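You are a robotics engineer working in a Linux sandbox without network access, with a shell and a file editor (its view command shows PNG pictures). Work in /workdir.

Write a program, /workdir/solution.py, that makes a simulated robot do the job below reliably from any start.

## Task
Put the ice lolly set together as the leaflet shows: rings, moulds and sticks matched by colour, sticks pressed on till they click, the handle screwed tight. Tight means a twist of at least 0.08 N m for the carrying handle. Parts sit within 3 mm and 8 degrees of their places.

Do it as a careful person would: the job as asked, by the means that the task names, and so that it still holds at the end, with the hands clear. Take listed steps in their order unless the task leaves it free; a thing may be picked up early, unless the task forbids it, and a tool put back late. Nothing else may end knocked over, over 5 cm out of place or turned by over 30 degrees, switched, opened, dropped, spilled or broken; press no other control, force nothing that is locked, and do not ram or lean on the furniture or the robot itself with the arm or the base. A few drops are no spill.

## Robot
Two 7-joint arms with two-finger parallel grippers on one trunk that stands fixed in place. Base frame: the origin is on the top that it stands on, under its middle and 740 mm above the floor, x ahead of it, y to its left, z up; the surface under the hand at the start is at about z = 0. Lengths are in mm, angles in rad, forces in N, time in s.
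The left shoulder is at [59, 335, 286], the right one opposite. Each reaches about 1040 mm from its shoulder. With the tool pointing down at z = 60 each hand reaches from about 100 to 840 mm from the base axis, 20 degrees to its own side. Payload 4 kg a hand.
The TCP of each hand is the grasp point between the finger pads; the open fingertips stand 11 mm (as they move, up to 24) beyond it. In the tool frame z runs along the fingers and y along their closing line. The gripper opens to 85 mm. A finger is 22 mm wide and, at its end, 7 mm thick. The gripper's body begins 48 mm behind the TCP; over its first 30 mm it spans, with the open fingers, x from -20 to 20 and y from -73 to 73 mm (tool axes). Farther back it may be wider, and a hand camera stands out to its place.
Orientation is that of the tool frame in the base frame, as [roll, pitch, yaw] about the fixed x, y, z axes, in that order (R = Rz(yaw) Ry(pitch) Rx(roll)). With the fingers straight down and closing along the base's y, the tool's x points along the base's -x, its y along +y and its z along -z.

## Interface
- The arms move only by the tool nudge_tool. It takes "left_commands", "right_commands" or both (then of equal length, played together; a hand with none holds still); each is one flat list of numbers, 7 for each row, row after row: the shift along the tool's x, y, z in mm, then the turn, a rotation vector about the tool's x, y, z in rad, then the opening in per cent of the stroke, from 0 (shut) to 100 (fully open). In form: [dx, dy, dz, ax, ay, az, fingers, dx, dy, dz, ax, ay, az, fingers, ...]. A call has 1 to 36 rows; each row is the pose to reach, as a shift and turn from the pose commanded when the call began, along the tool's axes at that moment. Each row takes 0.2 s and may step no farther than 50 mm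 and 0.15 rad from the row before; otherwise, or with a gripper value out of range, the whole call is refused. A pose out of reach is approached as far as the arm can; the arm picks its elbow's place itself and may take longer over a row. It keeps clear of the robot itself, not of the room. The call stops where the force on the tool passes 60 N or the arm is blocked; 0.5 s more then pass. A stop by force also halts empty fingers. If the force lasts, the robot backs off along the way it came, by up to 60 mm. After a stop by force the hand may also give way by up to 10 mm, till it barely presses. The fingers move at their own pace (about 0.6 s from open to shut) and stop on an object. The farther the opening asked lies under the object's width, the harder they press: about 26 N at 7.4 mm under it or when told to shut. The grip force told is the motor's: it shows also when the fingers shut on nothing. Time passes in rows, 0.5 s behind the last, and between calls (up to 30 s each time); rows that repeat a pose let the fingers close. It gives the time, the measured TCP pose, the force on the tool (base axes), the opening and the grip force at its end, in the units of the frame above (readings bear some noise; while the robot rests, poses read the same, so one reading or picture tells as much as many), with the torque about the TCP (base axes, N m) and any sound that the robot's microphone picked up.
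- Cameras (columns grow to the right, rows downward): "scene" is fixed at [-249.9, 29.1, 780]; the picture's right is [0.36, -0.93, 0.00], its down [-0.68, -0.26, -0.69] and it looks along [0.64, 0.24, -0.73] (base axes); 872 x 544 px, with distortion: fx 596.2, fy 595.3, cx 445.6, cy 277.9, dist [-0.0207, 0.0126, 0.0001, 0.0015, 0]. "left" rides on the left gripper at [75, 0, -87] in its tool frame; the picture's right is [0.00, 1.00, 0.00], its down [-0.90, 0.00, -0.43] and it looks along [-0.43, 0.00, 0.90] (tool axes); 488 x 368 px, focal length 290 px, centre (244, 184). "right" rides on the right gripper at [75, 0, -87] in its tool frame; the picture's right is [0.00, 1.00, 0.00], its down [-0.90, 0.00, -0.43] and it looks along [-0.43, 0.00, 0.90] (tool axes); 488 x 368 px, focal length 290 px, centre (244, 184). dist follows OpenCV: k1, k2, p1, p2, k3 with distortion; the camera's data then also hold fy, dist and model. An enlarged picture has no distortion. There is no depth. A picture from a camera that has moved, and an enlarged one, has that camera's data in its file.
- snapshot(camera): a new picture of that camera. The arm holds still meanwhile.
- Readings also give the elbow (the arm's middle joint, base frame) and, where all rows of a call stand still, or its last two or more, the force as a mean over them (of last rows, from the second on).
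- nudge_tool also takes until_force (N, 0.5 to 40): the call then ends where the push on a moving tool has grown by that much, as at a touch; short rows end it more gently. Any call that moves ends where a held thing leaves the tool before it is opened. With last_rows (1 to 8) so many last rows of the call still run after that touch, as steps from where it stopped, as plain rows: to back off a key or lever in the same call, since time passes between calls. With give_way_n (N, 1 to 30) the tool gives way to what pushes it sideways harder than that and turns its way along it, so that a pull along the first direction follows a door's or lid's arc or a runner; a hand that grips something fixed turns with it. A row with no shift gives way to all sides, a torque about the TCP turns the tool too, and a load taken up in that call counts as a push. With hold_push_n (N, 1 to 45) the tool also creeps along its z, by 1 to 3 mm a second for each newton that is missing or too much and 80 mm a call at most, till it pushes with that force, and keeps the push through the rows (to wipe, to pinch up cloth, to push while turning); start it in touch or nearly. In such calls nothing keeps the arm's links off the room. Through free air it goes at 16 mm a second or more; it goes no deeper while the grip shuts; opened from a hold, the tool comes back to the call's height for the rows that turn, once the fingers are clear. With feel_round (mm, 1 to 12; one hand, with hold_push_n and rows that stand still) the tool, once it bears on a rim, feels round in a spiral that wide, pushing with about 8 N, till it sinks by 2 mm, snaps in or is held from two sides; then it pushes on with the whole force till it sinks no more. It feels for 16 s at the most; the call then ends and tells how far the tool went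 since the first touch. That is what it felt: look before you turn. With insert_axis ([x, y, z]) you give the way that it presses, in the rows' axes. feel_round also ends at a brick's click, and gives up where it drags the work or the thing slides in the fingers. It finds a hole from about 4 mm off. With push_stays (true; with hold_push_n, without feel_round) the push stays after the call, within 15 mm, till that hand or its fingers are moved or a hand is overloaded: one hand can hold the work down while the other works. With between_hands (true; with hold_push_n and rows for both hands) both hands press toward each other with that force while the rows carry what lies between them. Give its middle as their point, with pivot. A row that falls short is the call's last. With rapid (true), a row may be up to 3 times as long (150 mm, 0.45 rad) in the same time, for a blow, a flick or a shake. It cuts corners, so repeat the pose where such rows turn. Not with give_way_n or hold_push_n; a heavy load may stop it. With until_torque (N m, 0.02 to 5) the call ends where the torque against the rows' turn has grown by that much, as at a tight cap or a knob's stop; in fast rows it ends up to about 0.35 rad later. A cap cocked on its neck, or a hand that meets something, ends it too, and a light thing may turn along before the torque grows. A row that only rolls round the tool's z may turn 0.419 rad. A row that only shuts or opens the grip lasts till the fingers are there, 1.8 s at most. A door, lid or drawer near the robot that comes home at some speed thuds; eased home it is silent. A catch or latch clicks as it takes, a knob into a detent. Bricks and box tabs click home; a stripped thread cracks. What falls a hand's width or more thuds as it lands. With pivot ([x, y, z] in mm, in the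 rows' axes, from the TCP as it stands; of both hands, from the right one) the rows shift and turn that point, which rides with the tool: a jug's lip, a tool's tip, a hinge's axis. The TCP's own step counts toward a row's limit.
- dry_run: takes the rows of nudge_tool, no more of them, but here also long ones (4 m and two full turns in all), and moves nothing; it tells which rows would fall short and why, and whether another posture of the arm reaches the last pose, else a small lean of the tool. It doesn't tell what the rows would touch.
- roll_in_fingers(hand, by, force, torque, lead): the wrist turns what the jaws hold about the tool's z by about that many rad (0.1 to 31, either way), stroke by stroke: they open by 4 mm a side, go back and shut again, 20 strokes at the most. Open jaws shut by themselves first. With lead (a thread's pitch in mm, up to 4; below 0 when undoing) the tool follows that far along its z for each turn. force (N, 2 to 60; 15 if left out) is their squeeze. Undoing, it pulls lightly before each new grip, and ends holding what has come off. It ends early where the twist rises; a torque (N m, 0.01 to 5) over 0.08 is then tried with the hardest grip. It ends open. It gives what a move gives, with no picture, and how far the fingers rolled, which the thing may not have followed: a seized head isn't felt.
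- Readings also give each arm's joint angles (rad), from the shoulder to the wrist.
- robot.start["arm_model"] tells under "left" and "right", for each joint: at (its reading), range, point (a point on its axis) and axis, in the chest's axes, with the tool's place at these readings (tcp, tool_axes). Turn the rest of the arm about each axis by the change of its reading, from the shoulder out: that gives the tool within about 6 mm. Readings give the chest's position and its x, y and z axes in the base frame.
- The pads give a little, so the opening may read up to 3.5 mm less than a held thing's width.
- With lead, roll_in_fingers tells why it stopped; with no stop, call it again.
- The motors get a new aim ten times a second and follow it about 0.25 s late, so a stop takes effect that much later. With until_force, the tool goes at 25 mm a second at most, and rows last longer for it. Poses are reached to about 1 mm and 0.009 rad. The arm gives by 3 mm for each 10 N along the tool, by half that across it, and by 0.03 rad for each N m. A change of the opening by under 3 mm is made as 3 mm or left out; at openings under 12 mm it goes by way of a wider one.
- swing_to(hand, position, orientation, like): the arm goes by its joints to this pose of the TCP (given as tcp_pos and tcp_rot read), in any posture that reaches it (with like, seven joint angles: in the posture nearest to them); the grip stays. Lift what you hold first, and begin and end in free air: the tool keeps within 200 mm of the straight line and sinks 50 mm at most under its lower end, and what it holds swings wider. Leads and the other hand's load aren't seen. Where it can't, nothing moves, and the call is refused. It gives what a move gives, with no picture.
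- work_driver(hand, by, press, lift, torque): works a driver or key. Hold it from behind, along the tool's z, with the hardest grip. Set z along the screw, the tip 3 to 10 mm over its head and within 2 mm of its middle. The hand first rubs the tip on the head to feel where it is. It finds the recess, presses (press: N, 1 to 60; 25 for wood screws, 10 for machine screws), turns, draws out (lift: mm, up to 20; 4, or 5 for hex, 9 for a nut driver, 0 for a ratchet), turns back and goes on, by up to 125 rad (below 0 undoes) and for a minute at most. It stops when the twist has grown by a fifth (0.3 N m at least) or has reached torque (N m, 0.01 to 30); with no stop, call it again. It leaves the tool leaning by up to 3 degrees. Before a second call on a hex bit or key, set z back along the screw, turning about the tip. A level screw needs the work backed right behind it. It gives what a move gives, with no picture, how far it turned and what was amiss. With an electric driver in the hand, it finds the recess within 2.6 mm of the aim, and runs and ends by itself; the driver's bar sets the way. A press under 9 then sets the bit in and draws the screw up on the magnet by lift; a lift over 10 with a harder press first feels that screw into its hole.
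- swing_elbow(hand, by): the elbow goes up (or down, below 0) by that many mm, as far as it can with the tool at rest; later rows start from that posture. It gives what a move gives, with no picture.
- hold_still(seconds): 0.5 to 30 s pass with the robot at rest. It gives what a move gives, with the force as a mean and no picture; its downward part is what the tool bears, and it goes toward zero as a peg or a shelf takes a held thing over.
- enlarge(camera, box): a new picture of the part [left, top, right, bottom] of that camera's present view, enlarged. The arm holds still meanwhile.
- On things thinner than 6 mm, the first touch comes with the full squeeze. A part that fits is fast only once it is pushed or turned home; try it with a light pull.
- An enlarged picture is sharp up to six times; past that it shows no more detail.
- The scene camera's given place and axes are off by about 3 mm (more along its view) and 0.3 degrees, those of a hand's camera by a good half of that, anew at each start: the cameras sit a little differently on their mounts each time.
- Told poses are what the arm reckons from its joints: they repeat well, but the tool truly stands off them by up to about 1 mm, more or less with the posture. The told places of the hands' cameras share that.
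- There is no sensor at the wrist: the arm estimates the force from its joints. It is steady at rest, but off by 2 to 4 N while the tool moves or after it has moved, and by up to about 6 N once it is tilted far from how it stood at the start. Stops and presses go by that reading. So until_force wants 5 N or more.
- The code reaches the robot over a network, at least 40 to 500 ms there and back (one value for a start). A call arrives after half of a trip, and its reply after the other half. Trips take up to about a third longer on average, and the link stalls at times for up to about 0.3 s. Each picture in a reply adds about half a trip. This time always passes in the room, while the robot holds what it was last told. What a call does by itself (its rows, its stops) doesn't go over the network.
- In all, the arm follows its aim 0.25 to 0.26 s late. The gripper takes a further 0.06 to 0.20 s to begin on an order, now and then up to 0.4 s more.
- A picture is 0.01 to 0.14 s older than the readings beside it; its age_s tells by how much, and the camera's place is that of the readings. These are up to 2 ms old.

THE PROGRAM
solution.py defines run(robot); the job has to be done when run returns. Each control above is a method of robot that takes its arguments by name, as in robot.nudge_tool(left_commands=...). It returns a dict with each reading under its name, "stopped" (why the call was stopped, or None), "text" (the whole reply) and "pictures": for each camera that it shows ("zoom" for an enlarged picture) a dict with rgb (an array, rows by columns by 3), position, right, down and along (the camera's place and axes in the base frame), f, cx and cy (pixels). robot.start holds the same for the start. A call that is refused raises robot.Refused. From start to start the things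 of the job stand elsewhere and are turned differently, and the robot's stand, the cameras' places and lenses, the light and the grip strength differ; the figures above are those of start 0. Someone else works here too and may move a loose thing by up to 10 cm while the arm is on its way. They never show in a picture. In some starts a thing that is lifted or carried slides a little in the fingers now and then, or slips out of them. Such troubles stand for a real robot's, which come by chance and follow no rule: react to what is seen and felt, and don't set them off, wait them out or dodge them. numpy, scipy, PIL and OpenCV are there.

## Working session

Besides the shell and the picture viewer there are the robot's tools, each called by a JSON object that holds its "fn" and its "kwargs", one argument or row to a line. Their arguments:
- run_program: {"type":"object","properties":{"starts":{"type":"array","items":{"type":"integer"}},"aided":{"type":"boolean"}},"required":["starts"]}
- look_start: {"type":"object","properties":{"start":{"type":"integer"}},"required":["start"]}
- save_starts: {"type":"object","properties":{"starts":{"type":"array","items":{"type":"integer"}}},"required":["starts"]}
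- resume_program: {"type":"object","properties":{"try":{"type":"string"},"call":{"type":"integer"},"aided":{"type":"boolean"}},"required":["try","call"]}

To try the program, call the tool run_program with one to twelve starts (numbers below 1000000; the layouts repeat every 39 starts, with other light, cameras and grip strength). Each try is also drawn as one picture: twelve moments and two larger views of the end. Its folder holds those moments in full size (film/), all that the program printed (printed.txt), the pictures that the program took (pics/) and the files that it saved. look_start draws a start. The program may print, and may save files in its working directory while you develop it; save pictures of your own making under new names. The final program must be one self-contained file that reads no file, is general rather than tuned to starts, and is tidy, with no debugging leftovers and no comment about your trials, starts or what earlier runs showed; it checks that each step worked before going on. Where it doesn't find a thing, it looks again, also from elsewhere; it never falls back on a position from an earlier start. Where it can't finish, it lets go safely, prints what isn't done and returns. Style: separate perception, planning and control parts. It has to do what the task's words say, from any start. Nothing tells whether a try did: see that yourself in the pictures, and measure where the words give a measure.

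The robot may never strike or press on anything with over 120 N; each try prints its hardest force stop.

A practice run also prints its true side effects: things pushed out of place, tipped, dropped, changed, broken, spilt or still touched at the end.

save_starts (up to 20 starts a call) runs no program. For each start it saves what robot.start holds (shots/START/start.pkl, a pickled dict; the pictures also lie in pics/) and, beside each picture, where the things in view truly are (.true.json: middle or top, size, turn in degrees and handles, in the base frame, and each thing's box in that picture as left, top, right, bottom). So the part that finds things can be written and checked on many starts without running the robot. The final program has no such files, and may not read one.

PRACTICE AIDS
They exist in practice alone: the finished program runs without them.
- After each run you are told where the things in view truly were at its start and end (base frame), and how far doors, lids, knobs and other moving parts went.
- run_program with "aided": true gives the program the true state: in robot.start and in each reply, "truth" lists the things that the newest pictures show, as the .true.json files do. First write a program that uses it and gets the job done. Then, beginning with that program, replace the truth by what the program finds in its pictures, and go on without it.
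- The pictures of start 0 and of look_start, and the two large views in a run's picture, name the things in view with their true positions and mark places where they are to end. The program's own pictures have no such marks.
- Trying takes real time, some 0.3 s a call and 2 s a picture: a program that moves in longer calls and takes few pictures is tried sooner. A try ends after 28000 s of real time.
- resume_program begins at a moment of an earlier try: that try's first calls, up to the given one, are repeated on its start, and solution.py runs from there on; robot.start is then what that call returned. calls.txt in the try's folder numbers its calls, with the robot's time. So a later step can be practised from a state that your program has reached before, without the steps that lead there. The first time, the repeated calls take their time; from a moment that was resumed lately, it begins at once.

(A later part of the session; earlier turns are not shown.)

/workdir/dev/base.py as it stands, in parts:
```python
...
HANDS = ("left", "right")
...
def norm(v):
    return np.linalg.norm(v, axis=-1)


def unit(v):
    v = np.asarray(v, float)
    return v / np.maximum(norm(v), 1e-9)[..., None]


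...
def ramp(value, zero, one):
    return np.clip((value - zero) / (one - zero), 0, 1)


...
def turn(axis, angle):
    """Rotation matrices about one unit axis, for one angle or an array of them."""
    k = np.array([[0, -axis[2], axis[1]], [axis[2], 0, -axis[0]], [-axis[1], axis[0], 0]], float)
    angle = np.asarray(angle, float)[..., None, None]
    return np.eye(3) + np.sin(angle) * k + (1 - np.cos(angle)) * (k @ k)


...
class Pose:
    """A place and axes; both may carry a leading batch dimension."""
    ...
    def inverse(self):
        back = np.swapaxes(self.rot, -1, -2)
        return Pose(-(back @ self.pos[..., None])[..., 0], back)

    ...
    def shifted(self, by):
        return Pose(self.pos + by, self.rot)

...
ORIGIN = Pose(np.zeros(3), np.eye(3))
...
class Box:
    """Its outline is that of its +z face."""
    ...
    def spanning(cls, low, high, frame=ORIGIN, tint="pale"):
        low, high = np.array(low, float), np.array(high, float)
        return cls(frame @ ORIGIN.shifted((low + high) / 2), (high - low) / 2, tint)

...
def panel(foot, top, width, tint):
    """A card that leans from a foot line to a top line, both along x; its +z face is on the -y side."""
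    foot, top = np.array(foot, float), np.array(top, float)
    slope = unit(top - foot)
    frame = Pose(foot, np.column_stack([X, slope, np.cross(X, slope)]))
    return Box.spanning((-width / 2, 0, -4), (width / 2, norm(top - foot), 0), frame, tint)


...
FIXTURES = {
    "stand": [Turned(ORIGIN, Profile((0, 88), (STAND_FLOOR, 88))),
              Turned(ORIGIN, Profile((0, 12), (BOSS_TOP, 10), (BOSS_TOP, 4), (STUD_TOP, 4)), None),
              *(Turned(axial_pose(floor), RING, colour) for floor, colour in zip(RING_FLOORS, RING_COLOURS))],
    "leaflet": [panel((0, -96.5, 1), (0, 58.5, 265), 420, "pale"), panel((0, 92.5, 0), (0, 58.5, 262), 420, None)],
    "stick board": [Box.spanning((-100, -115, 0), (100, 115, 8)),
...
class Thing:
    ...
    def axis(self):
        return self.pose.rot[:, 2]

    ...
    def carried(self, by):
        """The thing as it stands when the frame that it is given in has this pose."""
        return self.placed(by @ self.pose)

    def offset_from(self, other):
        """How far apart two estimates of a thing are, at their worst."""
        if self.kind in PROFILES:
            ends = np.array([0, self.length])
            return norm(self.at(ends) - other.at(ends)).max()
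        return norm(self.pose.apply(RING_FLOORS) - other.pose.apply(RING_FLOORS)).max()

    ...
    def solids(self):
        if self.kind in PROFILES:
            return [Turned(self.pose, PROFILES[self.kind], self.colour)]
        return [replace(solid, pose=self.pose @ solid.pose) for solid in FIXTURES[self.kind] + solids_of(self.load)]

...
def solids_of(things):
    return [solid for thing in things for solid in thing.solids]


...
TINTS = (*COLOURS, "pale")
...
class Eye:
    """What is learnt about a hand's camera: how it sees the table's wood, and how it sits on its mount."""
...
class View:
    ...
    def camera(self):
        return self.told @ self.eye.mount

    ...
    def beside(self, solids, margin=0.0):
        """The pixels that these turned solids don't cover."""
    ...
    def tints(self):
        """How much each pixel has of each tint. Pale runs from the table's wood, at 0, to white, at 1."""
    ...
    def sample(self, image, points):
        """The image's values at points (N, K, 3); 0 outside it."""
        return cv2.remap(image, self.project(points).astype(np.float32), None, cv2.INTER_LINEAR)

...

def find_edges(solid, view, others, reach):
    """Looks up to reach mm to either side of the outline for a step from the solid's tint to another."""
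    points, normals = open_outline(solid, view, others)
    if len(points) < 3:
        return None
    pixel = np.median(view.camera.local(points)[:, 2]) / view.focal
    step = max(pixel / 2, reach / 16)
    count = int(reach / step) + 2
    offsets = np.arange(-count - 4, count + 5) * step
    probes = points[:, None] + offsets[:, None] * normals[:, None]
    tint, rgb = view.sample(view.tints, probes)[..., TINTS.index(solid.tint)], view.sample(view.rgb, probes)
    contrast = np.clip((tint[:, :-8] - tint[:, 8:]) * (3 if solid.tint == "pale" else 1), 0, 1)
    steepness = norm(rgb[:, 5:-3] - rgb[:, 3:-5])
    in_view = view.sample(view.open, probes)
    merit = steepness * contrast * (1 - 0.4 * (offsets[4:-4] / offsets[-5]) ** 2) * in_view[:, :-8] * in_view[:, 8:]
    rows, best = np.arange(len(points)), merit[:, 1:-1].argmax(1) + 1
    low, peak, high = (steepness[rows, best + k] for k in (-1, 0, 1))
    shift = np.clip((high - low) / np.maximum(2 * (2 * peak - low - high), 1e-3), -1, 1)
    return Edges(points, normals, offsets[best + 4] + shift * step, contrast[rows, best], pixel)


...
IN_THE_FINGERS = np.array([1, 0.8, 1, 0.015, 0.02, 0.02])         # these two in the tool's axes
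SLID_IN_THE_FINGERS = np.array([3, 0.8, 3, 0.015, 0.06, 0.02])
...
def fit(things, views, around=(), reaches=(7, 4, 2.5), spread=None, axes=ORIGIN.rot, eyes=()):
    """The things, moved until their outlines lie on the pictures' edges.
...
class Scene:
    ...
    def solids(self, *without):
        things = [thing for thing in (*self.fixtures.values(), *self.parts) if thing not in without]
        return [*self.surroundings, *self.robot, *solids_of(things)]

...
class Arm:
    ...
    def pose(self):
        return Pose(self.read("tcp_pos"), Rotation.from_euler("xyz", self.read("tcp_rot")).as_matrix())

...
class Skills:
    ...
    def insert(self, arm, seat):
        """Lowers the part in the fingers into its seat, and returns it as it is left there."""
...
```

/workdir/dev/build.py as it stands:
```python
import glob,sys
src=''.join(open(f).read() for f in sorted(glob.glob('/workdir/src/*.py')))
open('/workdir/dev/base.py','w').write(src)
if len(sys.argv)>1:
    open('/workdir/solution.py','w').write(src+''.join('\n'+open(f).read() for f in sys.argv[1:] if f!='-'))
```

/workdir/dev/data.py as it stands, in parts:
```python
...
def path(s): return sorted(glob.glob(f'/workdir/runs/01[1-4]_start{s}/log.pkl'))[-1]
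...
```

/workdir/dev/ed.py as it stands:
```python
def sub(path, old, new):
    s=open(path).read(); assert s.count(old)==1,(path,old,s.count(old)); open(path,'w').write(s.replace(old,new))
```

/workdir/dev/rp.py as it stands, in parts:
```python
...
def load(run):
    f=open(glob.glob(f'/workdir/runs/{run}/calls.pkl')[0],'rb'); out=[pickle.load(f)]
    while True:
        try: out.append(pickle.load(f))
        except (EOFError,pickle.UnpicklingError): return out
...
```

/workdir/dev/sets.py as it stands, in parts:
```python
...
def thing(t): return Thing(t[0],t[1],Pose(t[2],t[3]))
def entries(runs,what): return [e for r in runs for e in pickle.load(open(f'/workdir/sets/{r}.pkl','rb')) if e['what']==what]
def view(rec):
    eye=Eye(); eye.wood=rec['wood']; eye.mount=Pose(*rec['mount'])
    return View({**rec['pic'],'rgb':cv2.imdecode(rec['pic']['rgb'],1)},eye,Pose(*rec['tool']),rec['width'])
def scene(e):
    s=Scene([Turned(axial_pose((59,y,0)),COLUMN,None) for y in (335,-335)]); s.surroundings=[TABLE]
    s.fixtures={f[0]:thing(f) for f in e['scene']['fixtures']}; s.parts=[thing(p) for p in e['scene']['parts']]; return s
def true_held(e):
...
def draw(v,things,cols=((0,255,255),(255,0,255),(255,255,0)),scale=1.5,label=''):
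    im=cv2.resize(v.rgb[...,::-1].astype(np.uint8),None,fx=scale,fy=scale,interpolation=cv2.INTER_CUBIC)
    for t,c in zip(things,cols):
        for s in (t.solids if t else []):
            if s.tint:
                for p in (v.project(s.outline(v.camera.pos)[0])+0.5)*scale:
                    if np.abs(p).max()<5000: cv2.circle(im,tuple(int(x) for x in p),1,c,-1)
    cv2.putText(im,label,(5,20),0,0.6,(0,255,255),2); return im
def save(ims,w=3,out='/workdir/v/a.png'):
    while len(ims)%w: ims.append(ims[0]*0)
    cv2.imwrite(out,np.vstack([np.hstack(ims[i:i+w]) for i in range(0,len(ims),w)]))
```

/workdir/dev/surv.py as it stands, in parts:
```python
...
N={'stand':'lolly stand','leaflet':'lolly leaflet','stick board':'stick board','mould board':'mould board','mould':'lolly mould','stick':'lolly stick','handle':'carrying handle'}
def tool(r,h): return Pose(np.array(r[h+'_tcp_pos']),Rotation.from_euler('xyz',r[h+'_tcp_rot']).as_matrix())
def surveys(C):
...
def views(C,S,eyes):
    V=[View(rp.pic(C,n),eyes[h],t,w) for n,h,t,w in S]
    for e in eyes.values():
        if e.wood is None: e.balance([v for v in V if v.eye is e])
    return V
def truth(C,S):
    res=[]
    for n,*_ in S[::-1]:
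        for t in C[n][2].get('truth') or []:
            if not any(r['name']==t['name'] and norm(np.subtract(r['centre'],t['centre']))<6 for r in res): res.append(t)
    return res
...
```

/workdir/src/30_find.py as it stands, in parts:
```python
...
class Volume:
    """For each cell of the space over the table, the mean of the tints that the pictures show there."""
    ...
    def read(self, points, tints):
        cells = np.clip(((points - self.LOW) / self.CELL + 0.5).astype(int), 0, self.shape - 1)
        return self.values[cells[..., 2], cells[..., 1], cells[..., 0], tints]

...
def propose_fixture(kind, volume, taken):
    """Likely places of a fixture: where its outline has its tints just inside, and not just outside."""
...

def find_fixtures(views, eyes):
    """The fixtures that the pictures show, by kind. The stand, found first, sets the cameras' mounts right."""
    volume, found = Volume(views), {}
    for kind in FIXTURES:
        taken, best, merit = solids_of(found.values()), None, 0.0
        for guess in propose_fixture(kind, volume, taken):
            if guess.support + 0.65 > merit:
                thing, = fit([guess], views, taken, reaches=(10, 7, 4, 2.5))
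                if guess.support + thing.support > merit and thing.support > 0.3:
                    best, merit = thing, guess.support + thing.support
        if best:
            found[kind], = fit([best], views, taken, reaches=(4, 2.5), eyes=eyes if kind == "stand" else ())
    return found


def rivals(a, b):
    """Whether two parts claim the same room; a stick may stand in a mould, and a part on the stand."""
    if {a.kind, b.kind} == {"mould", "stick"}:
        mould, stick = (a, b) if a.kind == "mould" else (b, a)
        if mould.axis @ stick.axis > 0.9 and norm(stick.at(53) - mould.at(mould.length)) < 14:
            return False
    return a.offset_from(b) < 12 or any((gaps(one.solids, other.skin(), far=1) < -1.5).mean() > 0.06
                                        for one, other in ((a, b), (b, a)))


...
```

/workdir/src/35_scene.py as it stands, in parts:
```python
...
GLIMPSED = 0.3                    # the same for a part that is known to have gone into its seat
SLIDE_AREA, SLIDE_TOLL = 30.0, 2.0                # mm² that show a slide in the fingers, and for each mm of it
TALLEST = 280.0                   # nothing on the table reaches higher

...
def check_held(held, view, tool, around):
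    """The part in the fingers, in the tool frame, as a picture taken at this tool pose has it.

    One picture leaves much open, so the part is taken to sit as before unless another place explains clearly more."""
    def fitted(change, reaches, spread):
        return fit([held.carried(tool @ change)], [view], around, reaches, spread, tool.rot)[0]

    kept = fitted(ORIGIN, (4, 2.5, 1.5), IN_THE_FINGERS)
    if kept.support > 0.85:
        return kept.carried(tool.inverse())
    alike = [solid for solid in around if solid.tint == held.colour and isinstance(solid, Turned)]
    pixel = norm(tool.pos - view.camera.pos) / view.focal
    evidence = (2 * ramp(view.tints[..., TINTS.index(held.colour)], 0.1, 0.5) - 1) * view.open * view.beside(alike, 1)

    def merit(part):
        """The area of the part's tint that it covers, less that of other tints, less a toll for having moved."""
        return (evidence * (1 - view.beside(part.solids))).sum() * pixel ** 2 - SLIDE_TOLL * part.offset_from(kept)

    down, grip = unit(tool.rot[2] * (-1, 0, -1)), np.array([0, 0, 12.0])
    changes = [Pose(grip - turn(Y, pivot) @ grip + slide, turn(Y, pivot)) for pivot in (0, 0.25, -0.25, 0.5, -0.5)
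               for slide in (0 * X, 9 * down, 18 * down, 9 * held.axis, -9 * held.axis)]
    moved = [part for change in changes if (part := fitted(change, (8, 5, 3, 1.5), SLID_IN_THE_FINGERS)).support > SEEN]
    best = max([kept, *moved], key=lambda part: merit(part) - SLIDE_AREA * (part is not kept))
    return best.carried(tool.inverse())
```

View /workdir/v/a.png

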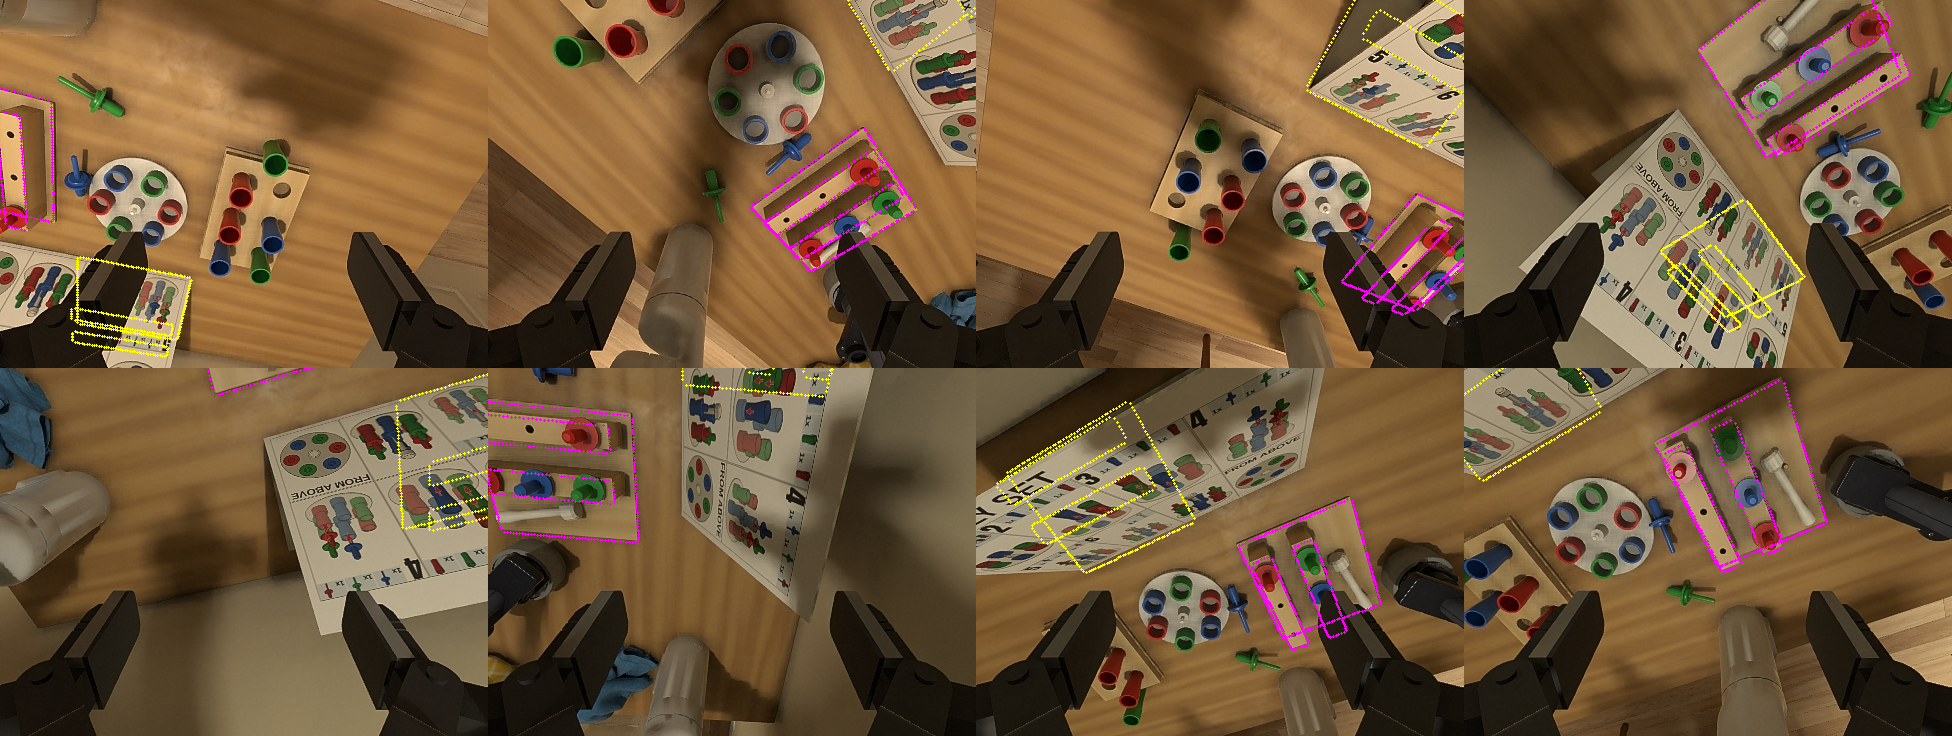

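View /workdir/v/b.png

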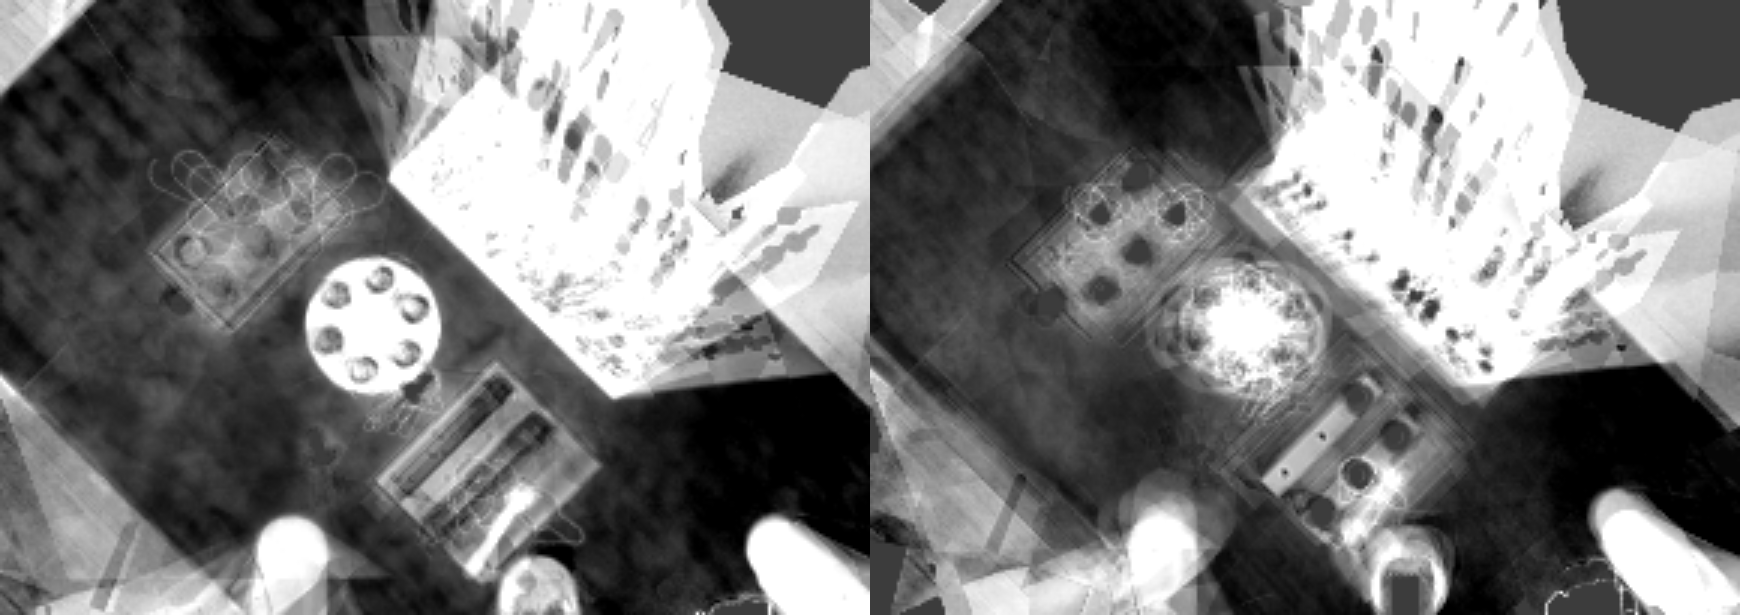

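```bash
cd /workdir && cp -r src /tmp/src_022 && cp dev/base.py dev/base022.py && python3 - <<'E'
import sys; sys.path.insert(0,'dev')
from ed import sub
sub('src/10_shapes.py','''panel((0, 92.5, 0), (0, 58.5, 262), 420, None)],''','''panel((0, 92.5, 0), (0, 58.5, 262), 420, None),
                Box.spanning((-205, -75, 0), (205, 85, 25), tint=None)],''')
sub('src/20_view.py','''    contrast = np.clip((tint[:, :-8] - tint[:, 8:]) * (3 if solid.tint == "pale" else 1), 0, 1)
''','''    contrast = np.clip((tint[:, :-8] - tint[:, 8:]) * (3 if solid.tint == "pale" else 1), 0, 1)
    if solid.tint == "pale":
        contrast = np.maximum(contrast, plain_contrast(view, probes, normals, pixel) * (tint[:, :-8] > -0.5))
''')
sub('src/20_view.py','''def find_edges(solid''','''def plain_contrast(view, probes, normals, pixel):
    """The steps in brightness, of either sign, that run along an outline; in shade, pale things show by these alone."""
    along = np.cross(normals, unit(probes[:, 0] - view.camera.pos))[:, None] * 2 * pixel
    light = [np.log(view.sample(view.rgb, probes + side * along) + 10) for side in (-1, 1)]
    first, second = (shade[:, 2:-6] - shade[:, 6:-2] for shade in light)
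    return PLAIN * ramp(norm(first + second) / 2 - norm(first - second) / 2, LO, HI)


PLAIN, LO, HI = 0.4, 0.04, 0.16


def find_edges(solid''')
E
python3 dev/build.py; cat /tmp/d1.txt /tmp/d2.txt
```

```text
022_start39 175
```

```bash
cd /workdir && for i in $(seq 56); do pgrep -f dev/dump.py >/dev/null || break; sleep 10; done; cat /tmp/d1.txt /tmp/d2.txt
```

```text
022_start61 ended 970 970 Done()
022_start61 168
022_start39 175
022_start74 148
022_start45 114
```

```bash
cd /workdir && for i in $(seq 56); do pgrep -f dev/dump.py >/dev/null || break; sleep 10; done; cat /tmp/d1.txt /tmp/d2.txt
```

```text
022_start61 ended 970 970 Done()
022_start61 168
022_start75 ended 940 940 Done()
022_start75 143
022_start39 175
022_start74 148
022_start45 114
022_start43 126
021_start9 141
021_start11 126
```

```bash
cd /workdir && export OMP_NUM_THREADS=1 OPENBLAS_NUM_THREADS=1; cat > dev/t41.py <<'E'
import sys,glob; sys.path.insert(0,'dev')
from sets import *
import collections
R=[f.split('/')[-1][:-4] for f in sorted(glob.glob('sets/*.pkl'))]
rng=np.random.default_rng(0); seen=collections.Counter(); data=[]
for e in entries(R,'held'):
    if e['thing'][0]!='handle': continue
    T=true_held(e); rec=e['views'][0]
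    if T is None: continue
    key=(rec['run'],e['caller'],tuple((T.middle/8).round())); seen[key]+=1
    if seen[key]>(2 if e['caller']=='survey' else 4): continue
    data.append((e,T))
pickle.dump([e for e,T in data],open('v/handle_held.pkl','wb'))
for e,T in data:
    rec=e['views'][0]; v=view(rec); tool=Pose(*rec['tool']); so=scene(e).solids(); out=[]
    for p in (0,0.4):
        B.PLAIN=p; f=fit([T.carried(tool)],[v],so,(4,2.5,1.5),IN_THE_FINGERS,tool.rot)[0]; g=np.array([0,0,12.])
        false=[fit([T.carried(tool@ch)],[v],so,(4,2.5,1.5),IN_THE_FINGERS,tool.rot)[0].support for ch in (ORIGIN.shifted(7*T.axis),ORIGIN.shifted(7*np.cross(Y,T.axis)),Pose(g-turn(Y,0.2)@g,turn(Y,0.2)))]
        out.append(f'sup {f.support:.2f} off {f.carried(tool.inverse()).offset_from(T):.1f} false {np.round(false,2)}')
    print(rec['run'][9:],rec['n'],e['caller'][:6],f'slant {np.degrees(np.arctan2(T.axis[0],-T.axis[2])):.0f} |',' | '.join(out))
E
python3 dev/t41.py | awk 'NR%2==0' | head -50
```

```text
11 345 check_ slant 61 | sup 0.42 off 1.1 false [0.42 0.1  0.45] | sup 0.73 off 2.2 false [0.72 0.2  0.47]
11 358 check_ slant 60 | sup 0.42 off 1.9 false [0.38 0.06 0.46] | sup 0.77 off 1.7 false [0.73 0.24 0.48]
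12 585 take slant -91 | sup 0.82 off 1.6 false [0.75 0.72 0.72] | sup 0.89 off 1.6 false [0.8  0.74 0.83]
2 393 check_ slant 106 | sup 0.84 off 1.1 false [0.59 0.8  0.79] | sup 0.87 off 1.1 false [0.66 0.82 0.81]
2 415 take slant -30 | sup 0.93 off 1.3 false [0.7  0.8  0.61] | sup 0.93 off 1.3 false [0.72 0.81 0.62]
11 351 take slant -60 | sup 0.92 off 1.5 false [0.92 0.9  0.86] | sup 0.92 off 1.5 false [0.68 0.9  0.86]
11 357 check_ slant -60 | sup 0.76 off 1.3 false [0.58 0.75 0.63] | sup 0.87 off 1.3 false [0.71 0.86 0.8 ]
9 398 check_ slant -60 | sup 0.54 off 1.5 false [0.33 0.51 0.38] | sup 0.91 off 1.5 false [0.71 0.84 0.77]
39 454 take slant 90 | sup 0.83 off 1.1 false [0.53 0.7  0.58] | sup 0.89 off 1.1 false [0.61 0.76 0.58]
39 476 take slant -30 | sup 0.91 off 1.4 false [0.74 0.76 0.61] | sup 0.94 off 1.5 false [0.74 0.79 0.64]
39 486 check_ slant -31 | sup 0.78 off 0.8 false [0.58 0.76 0.55] | sup 0.88 off 1.5 false [0.7  0.77 0.58]
39 492 check_ slant -29 | sup 0.64 off 1.0 false [0.52 0.66 0.53] | sup 0.90 off 1.1 false [0.68 0.83 0.65]
39 514 survey slant -30 | sup 0.83 off 2.2 false [0.69 0.77 0.44] | sup 0.92 off 2.2 false [0.79 0.84 0.53]
43 339 take slant -60 | sup 0.92 off 1.5 false [0.62 0.89 0.9 ] | sup 0.92 off 1.5 false [0.63 0.89 0.9 ]
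43 352 check_ slant -60 | sup 0.87 off 1.2 false [0.65 0.86 0.78] | sup 0.92 off 1.2 false [0.69 0.92 0.85]
61 393 take slant -46 | sup 0.89 off 0.8 false [0.88 0.87 0.65] | sup 0.89 off 0.8 false [0.88 0.9  0.65]
61 520 check_ slant -54 | sup 0.72 off 2.0 false [0.49 0.68 0.67] | sup 0.88 off 2.0 false [0.63 0.85 0.74]
61 525 check_ slant -53 | sup 0.74 off 1.5 false [0.57 0.69 0.66] | sup 0.89 off 1.5 false [0.71 0.88 0.76]
61 592 survey slant 10 | sup 0.41 off 0.6 false [0.47 0.35 0.54] | sup 0.40 off 0.7 false [0.49 0.37 0.61]
61 768 take slant -62 | sup 0.92 off 1.5 false [0.75 0.91 0.88] | sup 0.92 off 1.5 false [0.86 0.92 0.88]
61 782 check_ slant -57 | sup 0.75 off 1.6 false [0.55 0.74 0.66] | sup 0.86 off 1.8 false [0.65 0.88 0.76]
61 787 check_ slant -58 | sup 0.73 off 1.4 false [0.59 0.74 0.67] | sup 0.87 off 1.4 false [0.71 0.89 0.76]
61 799 check_ slant -56 | sup 0.67 off 2.1 false [0.51 0.7  0.67] | sup 0.78 off 2.1 false [0.65 0.86 0.76]
61 824 check_ slant -73 | sup 0.73 off 2.0 false [0.51 0.7  0.64] | sup 0.88 off 2.1 false [0.67 0.87 0.8 ]
74 487 take slant 108 | sup 0.85 off 1.0 false [0.73 0.84 0.82] | sup 0.86 off 1.3 false [0.75 0.9  0.88]
74 518 take slant -30 | sup 0.90 off 0.9 false [0.75 0.88 0.62] | sup 0.93 off 1.1 false [0.75 0.84 0.56]
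74 526 check_ slant -29 | sup 0.70 off 1.6 false [0.55 0.69 0.53] | sup 0.93 off 1.5 false [0.75 0.84 0.59]
74 533 check_ slant -29 | sup 0.70 off 1.7 false [0.54 0.69 0.53] | sup 0.93 off 1.7 false [0.8  0.84 0.63]
75 429 check_ slant 75 | sup 0.87 off 1.6 false [0.77 0.69 0.52] | sup 0.88 off 1.6 false [0.79 0.73 0.54]
75 465 check_ slant -45 | sup 0.86 off 1.9 false [0.73 0.77 0.68] | sup 0.90 off 1.9 false [0.76 0.81 0.73]
75 472 check_ slant -46 | sup 0.83 off 3.0 false [0.69 0.82 0.69] | sup 0.89 off 3.0 false [0.78 0.89 0.76]
```

```bash
cd /workdir && export OMP_NUM_THREADS=1 OPENBLAS_NUM_THREADS=1; for i in $(seq 40); do pgrep -f dev/dump.py >/dev/null || break; sleep 10; done; cat /tmp/d1.txt | tail -4; cat > dev/t42.py <<'E'
# candidates of check_held for synthetic slides, cached
import sys,glob; sys.path.insert(0,'dev')
from sets import *
import collections
R=[f.split('/')[-1][:-4] for f in sorted(glob.glob('sets/02*.pkl'))]
rng=np.random.default_rng(0); seen=collections.Counter(); out=[]; want=sys.argv[1]
for e in entries(R,'held'):
    kind=e['thing'][0]
    if (kind=='handle')!=(want=='handle'): continue
    T=true_held(e); rec=e['views'][0]
    if T is None or e['caller']=='survey': continue
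    key=(rec['run'],e['caller'],kind,tuple((T.middle/8).round())); seen[key]+=1
    if seen[key]>(4 if kind=='handle' else 1): continue
    v=view(rec); tool=Pose(*rec['tool']); so=scene(e).solids(); g=np.array([0,0,12.]); down=unit(tool.rot[2]*(-1,0,-1))
    T0=fit([T.carried(tool)],[v],so,(4,2.5,1.5),IN_THE_FINGERS,tool.rot)[0].carried(tool.inverse())
    alike=[s for s in so if s.tint==T.colour and isinstance(s,Turned)]; pixel=norm(tool.pos-v.camera.pos)/v.focal
    ev=(2*ramp(v.tints[...,TINTS.index(T.colour)],0.1,0.5)-1)*v.open*v.beside(alike,1)
    p=rng.choice([-1,1])*rng.uniform(0.15,0.4); a=rng.uniform(0,2*np.pi)
    for name,ch in (('none',Pose(rng.normal(0,0.5,3),turn(Y,rng.normal(0,0.01)))),('slide',ORIGIN.shifted(-rng.uniform(4,9)*down)),('pivot',Pose(g-turn(Y,p)@g,turn(Y,p)))):
        held=T0.carried(ch)
        def fitted(c,reaches,spread): return fit([held.carried(tool@c)],[v],so,reaches,spread,tool.rot)[0]
        cands=[fitted(ORIGIN,(4,2.5,1.5),IN_THE_FINGERS)]
        cands+=[fitted(Pose(g-turn(Y,pv)@g+sl,turn(Y,pv)),(8,5,3,1.5),SLID_IN_THE_FINGERS) for pv in (0,0.25,-0.25,0.5,-0.5) for sl in (0*X,9*down,18*down,9*held.axis,-9*held.axis)]
        rows=[]
        for c in cands:
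            l=c.carried(tool.inverse()); d=l.pose.pos-T0.pose.pos; ax=d@T0.axis
            rows.append((c.support,(ev*(1-v.beside(c.solids))).sum()*pixel**2,c.offset_from(cands[0]),norm(d-ax*T0.axis),abs(ax)))
        sl=np.degrees(np.arctan2(T.axis[0],-T.axis[2]))
        out.append((name,kind,sl,rec['run'],rec['n'],np.array(rows)))
pickle.dump(out,open(f'v/cands_{want}.pkl','wb')); print(len(out))
E
(timeout 560 python3 dev/t42.py other > /tmp/o.txt 2>&1 &) ; timeout 170 python3 dev/t42.py handle
```

```text
022_start75 143
022_start51 153
022_start55 155
021_start30 144
```

```bash
cd /workdir && export OMP_NUM_THREADS=1 OPENBLAS_NUM_THREADS=1; pkill -f t42.py; sleep 1; (nohup python3 dev/t42.py other > /tmp/o.txt 2>&1 &) ; timeout 560 python3 dev/t42.py handle; cat /tmp/d1.txt | tail -1; cat /tmp/o.txt
```

```text
210
021_start5 134
```

```bash
cd /workdir && export OMP_NUM_THREADS=1 OPENBLAS_NUM_THREADS=1; cat > dev/t43.py <<'E'
import pickle,sys,numpy as np,collections
D=pickle.load(open(f'v/cands_{sys.argv[1]}.pkl','rb'))
def ev(A,W,toll,bar,early,seen=0.45):
    res=collections.defaultdict(list)
    for name,kind,sl,run,n,r in D:
        m=A*r[:,1]+W*r[:,0]-toll*r[:,2]; m[1:]-=bar; m[1:][r[1:,0]<seen]=-1e9
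        k=0 if r[0,0]>early else m.argmax(); res[name].append(r[k,3:])
    return ' | '.join(f'{k} lat>2.5:{(np.array(v)[:,0]>2.5).sum():3d} >6:{(np.array(v)[:,0]>6).sum():3d} ax>4:{(np.array(v)[:,1]>4).sum():3d}' for k,v in res.items())
print(len(D)//3)
for p in eval(sys.argv[2]): print(p,ev(*p))
E
python3 dev/t43.py handle "[(1,0,2,30,.85),(0,100,0,100,1),(0,100,0.1,3,1),(0,100,0.2,3,1),(0,100,0.1,1.5,1),(0,100,0.2,1.5,1),(0,100,0.3,1,1),(0,100,0.1,5,1),(0,100,0.2,3,.9),(0.02,100,0.2,3,1),(0.05,100,0.2,3,1)]"; cat /tmp/o.txt
```

```text
70
(1, 0, 2, 30, 0.85) none lat>2.5:  5 >6:  5 ax>4:  4 | slide lat>2.5: 27 >6: 19 ax>4: 34 | pivot lat>2.5: 57 >6: 47 ax>4: 25
(0, 100, 0, 100, 1) none lat>2.5:  0 >6:  0 ax>4:  0 | slide lat>2.5: 26 >6: 14 ax>4: 34 | pivot lat>2.5: 68 >6: 68 ax>4: 33
(0, 100, 0.1, 3, 1) none lat>2.5:  2 >6:  1 ax>4:  1 | slide lat>2.5: 23 >6: 13 ax>4:  2 | pivot lat>2.5: 34 >6: 26 ax>4:  5
(0, 100, 0.2, 3, 1) none lat>2.5:  1 >6:  0 ax>4:  1 | slide lat>2.5: 20 >6: 10 ax>4:  2 | pivot lat>2.5: 37 >6: 30 ax>4:  9
(0, 100, 0.1, 1.5, 1) none lat>2.5:  2 >6:  1 ax>4:  1 | slide lat>2.5: 21 >6: 10 ax>4:  2 | pivot lat>2.5: 34 >6: 26 ax>4:  5
(0, 100, 0.2, 1.5, 1) none lat>2.5:  1 >6:  0 ax>4:  1 | slide lat>2.5: 19 >6:  8 ax>4:  2 | pivot lat>2.5: 37 >6: 30 ax>4: 11
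(0, 100, 0.3, 1, 1) none lat>2.5:  1 >6:  0 ax>4:  1 | slide lat>2.5: 18 >6:  7 ax>4:  2 | pivot lat>2.5: 40 >6: 32 ax>4: 15
(0, 100, 0.1, 5, 1) none lat>2.5:  0 >6:  0 ax>4:  0 | slide lat>2.5: 23 >6: 16 ax>4:  2 | pivot lat>2.5: 36 >6: 29 ax>4:  6
(0, 100, 0.2, 3, 0.9) none lat>2.5:  1 >6:  0 ax>4:  1 | slide lat>2.5: 20 >6: 10 ax>4:  2 | pivot lat>2.5: 37 >6: 30 ax>4:  9
(0.02, 100, 0.2, 3, 1) none lat>2.5:  0 >6:  0 ax>4:  0 | slide lat>2.5: 20 >6: 10 ax>4:  1 | pivot lat>2.5: 35 >6: 27 ax>4:  7
(0.05, 100, 0.2, 3, 1) none lat>2.5:  1 >6:  1 ax>4:  0 | slide lat>2.5: 18 >6: 10 ax>4:  3 | pivot lat>2.5: 34 >6: 24 ax>4:  7
```

```bash
cd /workdir && export OMP_NUM_THREADS=1 OPENBLAS_NUM_THREADS=1; cat > dev/t44.py <<'E'
import sys,glob; sys.path.insert(0,'dev')
from sets import *
for run in [f.split('/')[-1][:-4] for f in sorted(glob.glob('sets/02*.pkl'))]:
    prev=None
    for e in entries([run],'held'):
        T=true_held(e); rec=e['views'][0]; h=thing(e['thing']); r=thing(e['result'])
        if T is None: continue
        if e['caller']=='take': prev=h
        if prev is not None and T.offset_from(prev)>4.5 and not (run=='022_start61' and rec['n']>589):
            tool=Pose(*rec['tool']); ang=lambda t:np.degrees(np.arctan2(t.axis[0],-t.axis[2]))
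            print(run[9:],rec['n'],T.kind,e['caller'][:5],f'slant {ang(prev):.0f}->{ang(T):.0f} dmid',(T.middle-prev.middle).round(),'down',(tool.rot[2]*-1).round(1),f'est err {r.offset_from(T):.1f}')
        elif r.offset_from(T)>4.5 and T.kind!='handle': print(run[9:],rec['n'],T.kind,e['caller'][:5],f'   EST ERR {r.offset_from(T):.1f}')
        prev=T
E
python3 dev/t44.py; cat /tmp/o.txt
```

```text
9 91 mould take slant -30->-26 dmid [-2. -0.  1.] down [-0.9 -0.   0.5] est err 2.4
9 98 mould check slant -31->-25 dmid [ 1. -0. -1.] down [0.5 0.  0.9] est err 1.8
39 582 handle check slant -33->-29 dmid [ 0.  0. -0.] down [0.5 0.  0.9] est err 3.1
45 90 mould take slant 0->0 dmid [ 2.  1. -5.] down [-0.  0.  1.] est err 5.9
45 92 mould check    EST ERR 4.6
45 94 mould check    EST ERR 5.0
51 49 mould take slant -0->-0 dmid [-3. -0. 17.] down [ 0. -0.  1.] est err 1.6
55 160 mould check    EST ERR 9.6
55 163 mould check    EST ERR 8.1
55 165 mould check slant -43->-28 dmid [-1. -0.  0.] down [0.6 0.  0.8] est err 7.5
55 170 mould check    EST ERR 7.9
55 172 mould check    EST ERR 6.7
55 195 mould check    EST ERR 6.2
55 197 mould check    EST ERR 5.8
55 359 stick check slant -44->-47 dmid [-4.  1. -2.] down [ 0.7 -0.   0.7] est err 1.9
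55 408 stick check slant -75->-76 dmid [-6. -1. -2.] down [ 1.  -0.   0.2] est err 15.5
55 411 stick check    EST ERR 14.8
55 413 stick check slant -75->-66 dmid [-0. -0.  1.] down [0.9 0.  0.3] est err 13.8
55 456 handle take slant -60->-62 dmid [0. 1. 3.] down [-0.4  0.1  0.9] est err 4.1
55 468 handle check slant -58->-62 dmid [ 0.  0. -1.] down [0.9 0.  0.5] est err 2.8
61 512 handle take slant -60->-54 dmid [-6. -0. 11.] down [-0.4  0.6  0.7] est err 2.1
61 555 handle check slant -54->-56 dmid [ 2.  0. -2.] down [0.8 0.  0.5] est err 8.7
74 322 stick check    EST ERR 4.6
74 430 stick take slant -135->-154 dmid [9. 0. 6.] down [0.2 0.7 0.7] est err 17.5
74 433 stick check    EST ERR 18.1
74 487 handle take slant 105->108 dmid [ 1. -0.  3.] down [-0.3  0.3  0.9] est err 5.5
```

```bash
cd /workdir && for i in $(seq 57); do pgrep -f dev/t42.py >/dev/null || break; sleep 10; done; cat /tmp/o.txt
```

```text
576
```

```bash
cd /workdir && python3 dev/t43.py other "[(1,0,2,30,.85),(1,0,2,30,1),(0,100,0,100,1),(0,100,0.2,3,1),(0.02,100,0.2,3,1),(0.05,100,0.2,3,1),(0.05,100,0.2,5,1),(0.1,100,0.2,5,1),(0.1,100,0.4,5,1),(0.1,100,0.4,3,1),(0.2,100,0.4,6,1),(0.2,100,0.6,6,1),(0.3,100,0.6,9,1),(0.1,100,0.4,5,.9)]"
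```

```text
192
(1, 0, 2, 30, 0.85) none lat>2.5:  2 >6:  0 ax>4:  0 | slide lat>2.5: 42 >6:  7 ax>4: 10 | pivot lat>2.5: 66 >6: 37 ax>4: 18
(1, 0, 2, 30, 1) none lat>2.5:  2 >6:  0 ax>4:  0 | slide lat>2.5: 41 >6:  7 ax>4: 10 | pivot lat>2.5: 66 >6: 37 ax>4: 18
(0, 100, 0, 100, 1) none lat>2.5:  1 >6:  0 ax>4:  0 | slide lat>2.5: 79 >6: 25 ax>4: 77 | pivot lat>2.5:188 >6:176 ax>4: 40
(0, 100, 0.2, 3, 1) none lat>2.5: 17 >6:  4 ax>4:  4 | slide lat>2.5: 48 >6: 16 ax>4:  9 | pivot lat>2.5: 60 >6: 17 ax>4: 17
(0.02, 100, 0.2, 3, 1) none lat>2.5: 15 >6:  3 ax>4:  4 | slide lat>2.5: 44 >6: 14 ax>4:  8 | pivot lat>2.5: 51 >6: 17 ax>4: 16
(0.05, 100, 0.2, 3, 1) none lat>2.5: 13 >6:  2 ax>4:  3 | slide lat>2.5: 43 >6: 13 ax>4:  9 | pivot lat>2.5: 51 >6: 18 ax>4: 15
(0.05, 100, 0.2, 5, 1) none lat>2.5:  9 >6:  1 ax>4:  2 | slide lat>2.5: 44 >6: 12 ax>4:  8 | pivot lat>2.5: 51 >6: 19 ax>4: 16
(0.1, 100, 0.2, 5, 1) none lat>2.5: 10 >6:  1 ax>4:  2 | slide lat>2.5: 43 >6: 12 ax>4:  9 | pivot lat>2.5: 49 >6: 18 ax>4: 13
(0.1, 100, 0.4, 5, 1) none lat>2.5:  8 >6:  1 ax>4:  2 | slide lat>2.5: 41 >6:  8 ax>4:  8 | pivot lat>2.5: 49 >6: 21 ax>4: 11
(0.1, 100, 0.4, 3, 1) none lat>2.5: 11 >6:  1 ax>4:  2 | slide lat>2.5: 40 >6:  8 ax>4:  8 | pivot lat>2.5: 49 >6: 20 ax>4: 10
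(0.2, 100, 0.4, 6, 1) none lat>2.5:  9 >6:  1 ax>4:  2 | slide lat>2.5: 40 >6:  8 ax>4:  8 | pivot lat>2.5: 50 >6: 19 ax>4: 11
(0.2, 100, 0.6, 6, 1) none lat>2.5:  6 >6:  1 ax>4:  1 | slide lat>2.5: 37 >6:  4 ax>4:  8 | pivot lat>2.5: 48 >6: 21 ax>4: 11
(0.3, 100, 0.6, 9, 1) none lat>2.5:  5 >6:  1 ax>4:  0 | slide lat>2.5: 39 >6:  5 ax>4:  7 | pivot lat>2.5: 50 >6: 22 ax>4: 12
(0.1, 100, 0.4, 5, 0.9) none lat>2.5:  8 >6:  1 ax>4:  2 | slide lat>2.5: 41 >6:  8 ax>4:  8 | pivot lat>2.5: 49 >6: 21 ax>4: 11
```

```bash
cd /workdir && export OMP_NUM_THREADS=1 OPENBLAS_NUM_THREADS=1; python3 - <<'E'
import sys; sys.path.insert(0,'dev')
from ed import sub
s=open('src/30_find.py').read()
a=s.index('def find_fixtures('); b=s.index('def rivals(')
s=s[:a]+'''def fixture_choices(kind, views, volume, taken):
    """The places of a fixture that the pictures bear out, each with its merit."""
    guesses = propose_fixture(kind, volume, taken)
    fits = [(guess, *fit([guess], views, taken, reaches=(10, 7, 4, 2.5))) for guess in guesses
            if guess.support > 0.55 * guesses[0].support]
    return {thing: guess.support + thing.support for guess, thing in fits if thing.support > 0.3}


def find_fixtures(views, eyes):
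    """The fixtures that the pictures show, by kind: the white ones, then the boards, which look much alike.

    The stand sets the cameras' mounts right."""
    found = {}
    for kinds in (("stand", "leaflet"), ("stick board", "mould board")):
        volume, taken = Volume(views, list(found.values())), solids_of(found.values())
        first, second = (fixture_choices(kind, views, volume, taken) for kind in kinds)
        pairs = [(a, b) for a in first for b in second if norm(a.pose.pos - b.pose.pos) > 150]
        for thing in max(pairs, key=lambda pair: first[pair[0]] + second[pair[1]], default=()):
            found[thing.kind], = fit([thing], views, taken, reaches=(4, 2.5), eyes=eyes if thing.kind == "stand" else ())
    return found


'''+s[b:]
open('src/30_find.py','w').write(s)
sub('src/35_scene.py','''SLIDE_AREA, SLIDE_TOLL = 30.0, 2.0                # mm² that show a slide in the fingers, and for each mm of it
''','')
sub('src/35_scene.py','''    if kept.support > 0.85:''','''    if kept.support > 0.92:''')
sub('src/35_scene.py','''
    def merit(part):
        """The area of the part's tint that it covers, less that of other tints, less a toll for having moved."""
        return (evidence * (1 - view.beside(part.solids))).sum() * pixel ** 2 - SLIDE_TOLL * part.offset_from(kept)
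''','''    trust = 0.02 if held.colour == "pale" else 0.3                # in its tint; white in shade looks like wood

    def merit(part):
        """The outline borne out and the area of the right tint covered, less a toll for having moved."""
        area = (evidence * (1 - view.beside(part.solids))).sum() * pixel ** 2
        toll = 0 if part is kept else 13 + part.offset_from(kept)
        return 100 * part.support + trust * area - (0.15 + 2 * trust) * toll
''')
sub('src/35_scene.py','''    best = max([kept, *moved], key=lambda part: merit(part) - SLIDE_AREA * (part is not kept))
    return best.carried(tool.inverse())''','''    return max([kept, *moved], key=merit).carried(tool.inverse())''')
E
python3 dev/build.py
cat > dev/t45.py <<'E'
# margins of the fixture choice
import sys,time; sys.path.insert(0,'dev')
from surv import *
import data
orig=B.fixture_choices
def fc(kind,*a):
    r=orig(kind,*a); log[kind]=r; return r
B.fixture_choices=fc
for a in sys.argv[1:]:
    log={}
    if '_' in a:
        run,_,k=a.partition(':'); C=rp.load(run); SS=surveys(C); eyes={h:Eye() for h in HANDS}; views(C,SS[0],eyes); V=views(C,SS[int(k or 0)],eyes); TT=truth(C,SS[int(k or 0)])
    else: V,eyes=data.views(int(a),B); TT=data.truth(int(a))
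    t0=time.process_time(); F=find_fixtures(V,list(eyes.values())); out=[]
    for kind in FIXTURES:
        t=[t for t in TT if t['name']==N[kind]][0]
        def err(f): return norm((f.pose.pos-t['centre'])[:2])
        good=max([m for f,m in log.get(kind,{}).items() if err(f)<7],default=0); bad=max([m for f,m in log.get(kind,{}).items() if err(f)>=7],default=0)
        out.append(f"{kind[:2]} {good:.2f}/{bad:.2f} e{err(F[kind]) if kind in F else -1:.1f}")
    print(a[-9:],' | '.join(out),f'{time.process_time()-t0:.0f}s',flush=True)
E
(python3 dev/t45.py 022_start{39,43,45,51,55} 021_start5 > /tmp/a.txt 2>&1 &) ; python3 dev/t45.py 022_start{75,61,74} 021_start{9,11,30}; sleep 15; cat /tmp/a.txt
```

```text
2_start75 st 1.17/0.00 e1.0 | le 1.40/0.94 e0.8 | st 1.29/0.91 e1.4 | mo 1.24/1.03 e1.1 22s
2_start61 st 1.05/0.00 e2.0 | le 1.56/0.96 e1.4 | st 1.30/0.86 e1.6 | mo 1.32/0.97 e2.8 21s
2_start74 st 1.15/0.00 e0.3 | le 1.12/0.89 e1.6 | st 1.41/0.00 e1.5 | mo 1.28/0.97 e0.8 21s
21_start9 st 1.41/0.00 e0.1 | le 1.11/0.97 e2.5 | st 1.31/0.92 e1.5 | mo 1.30/0.88 e0.9 21s
1_start11 st 1.38/0.00 e0.9 | le 1.22/0.77 e1.1 | st 1.27/0.92 e1.1 | mo 1.26/0.90 e1.2 16s
1_start30 st 1.33/0.00 e0.7 | le 1.40/0.84 e0.5 | st 1.33/0.89 e0.3 | mo 1.29/1.05 e0.2 20s
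2_start39 st 1.29/0.00 e1.7 | le 1.54/0.00 e0.6 | st 1.28/0.94 e1.3 | mo 1.22/0.94 e1.5 24s
2_start43 st 1.56/0.00 e2.1 | le 1.38/0.90 e1.8 | st 1.14/0.80 e1.8 | mo 1.22/0.97 e1.5 25s
2_start45 st 1.40/0.00 e2.0 | le 1.31/0.88 e2.6 | st 1.25/0.93 e1.8 | mo 1.21/0.92 e2.4 26s
2_start51 st 0.98/0.00 e1.5 | le 1.24/0.80 e1.5 | st 1.44/1.00 e1.5 | mo 1.22/0.99 e1.2 20s
2_start55 st 1.46/0.00 e1.5 | le 1.31/0.89 e1.6 | st 1.33/0.94 e2.0 | mo 1.30/0.98 e1.5 19s
21_start5 st 1.58/0.00 e1.9 | le 1.69/1.13 e2.5 | st 1.35/0.83 e1.8 | mo 1.24/0.93 e2.3 15s
```

```bash
cd /workdir && export OMP_NUM_THREADS=1 OPENBLAS_NUM_THREADS=1; cat > dev/t40.py <<'E'
import sys; sys.path.insert(0,'dev')
from surv import *
import sets
C=rp.load(sys.argv[1]); SS=surveys(C); eyes={h:Eye() for h in HANDS}; V=views(C,SS[0],eyes); TT=truth(C,SS[0])
vol=Volume(V); L=[]
for g in propose_fixture('leaflet',vol,[]):
    t,=fit([g],V,[],reaches=(10,7,4,2.5)); print(g.pose.pos.round(),round(g.support,2),t.pose.pos.round(),round(t.support,2)); L.append(t)
print([t for t in TT if 'leaflet' in t['name']])
sets.save([sets.draw(V[k],L[:3],scale=1) for k in (0,1,4,5,8,9,10,12)],w=4)
E
python3 dev/t40.py 021_start9
```

```text
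[624. 128.   0.] 0.61 [621. 126.   0.] 0.49
[576.  80.   0.] 0.4 [575.  80.   0.] 0.34
[592.  96.   0.] 0.39 [591.  95.   0.] 0.39
[ 580. -260.    0.] 0.38 [ 578. -260.    0.] 0.59
[{'name': 'lolly leaflet', 'centre': [623.0, 126.0, 133.0], 'size': [420.0, 193.0, 265.0], 'yaw': -137.0, 'tilt': 0, 'foot_top_z': [0.0, 265.0]}]
```

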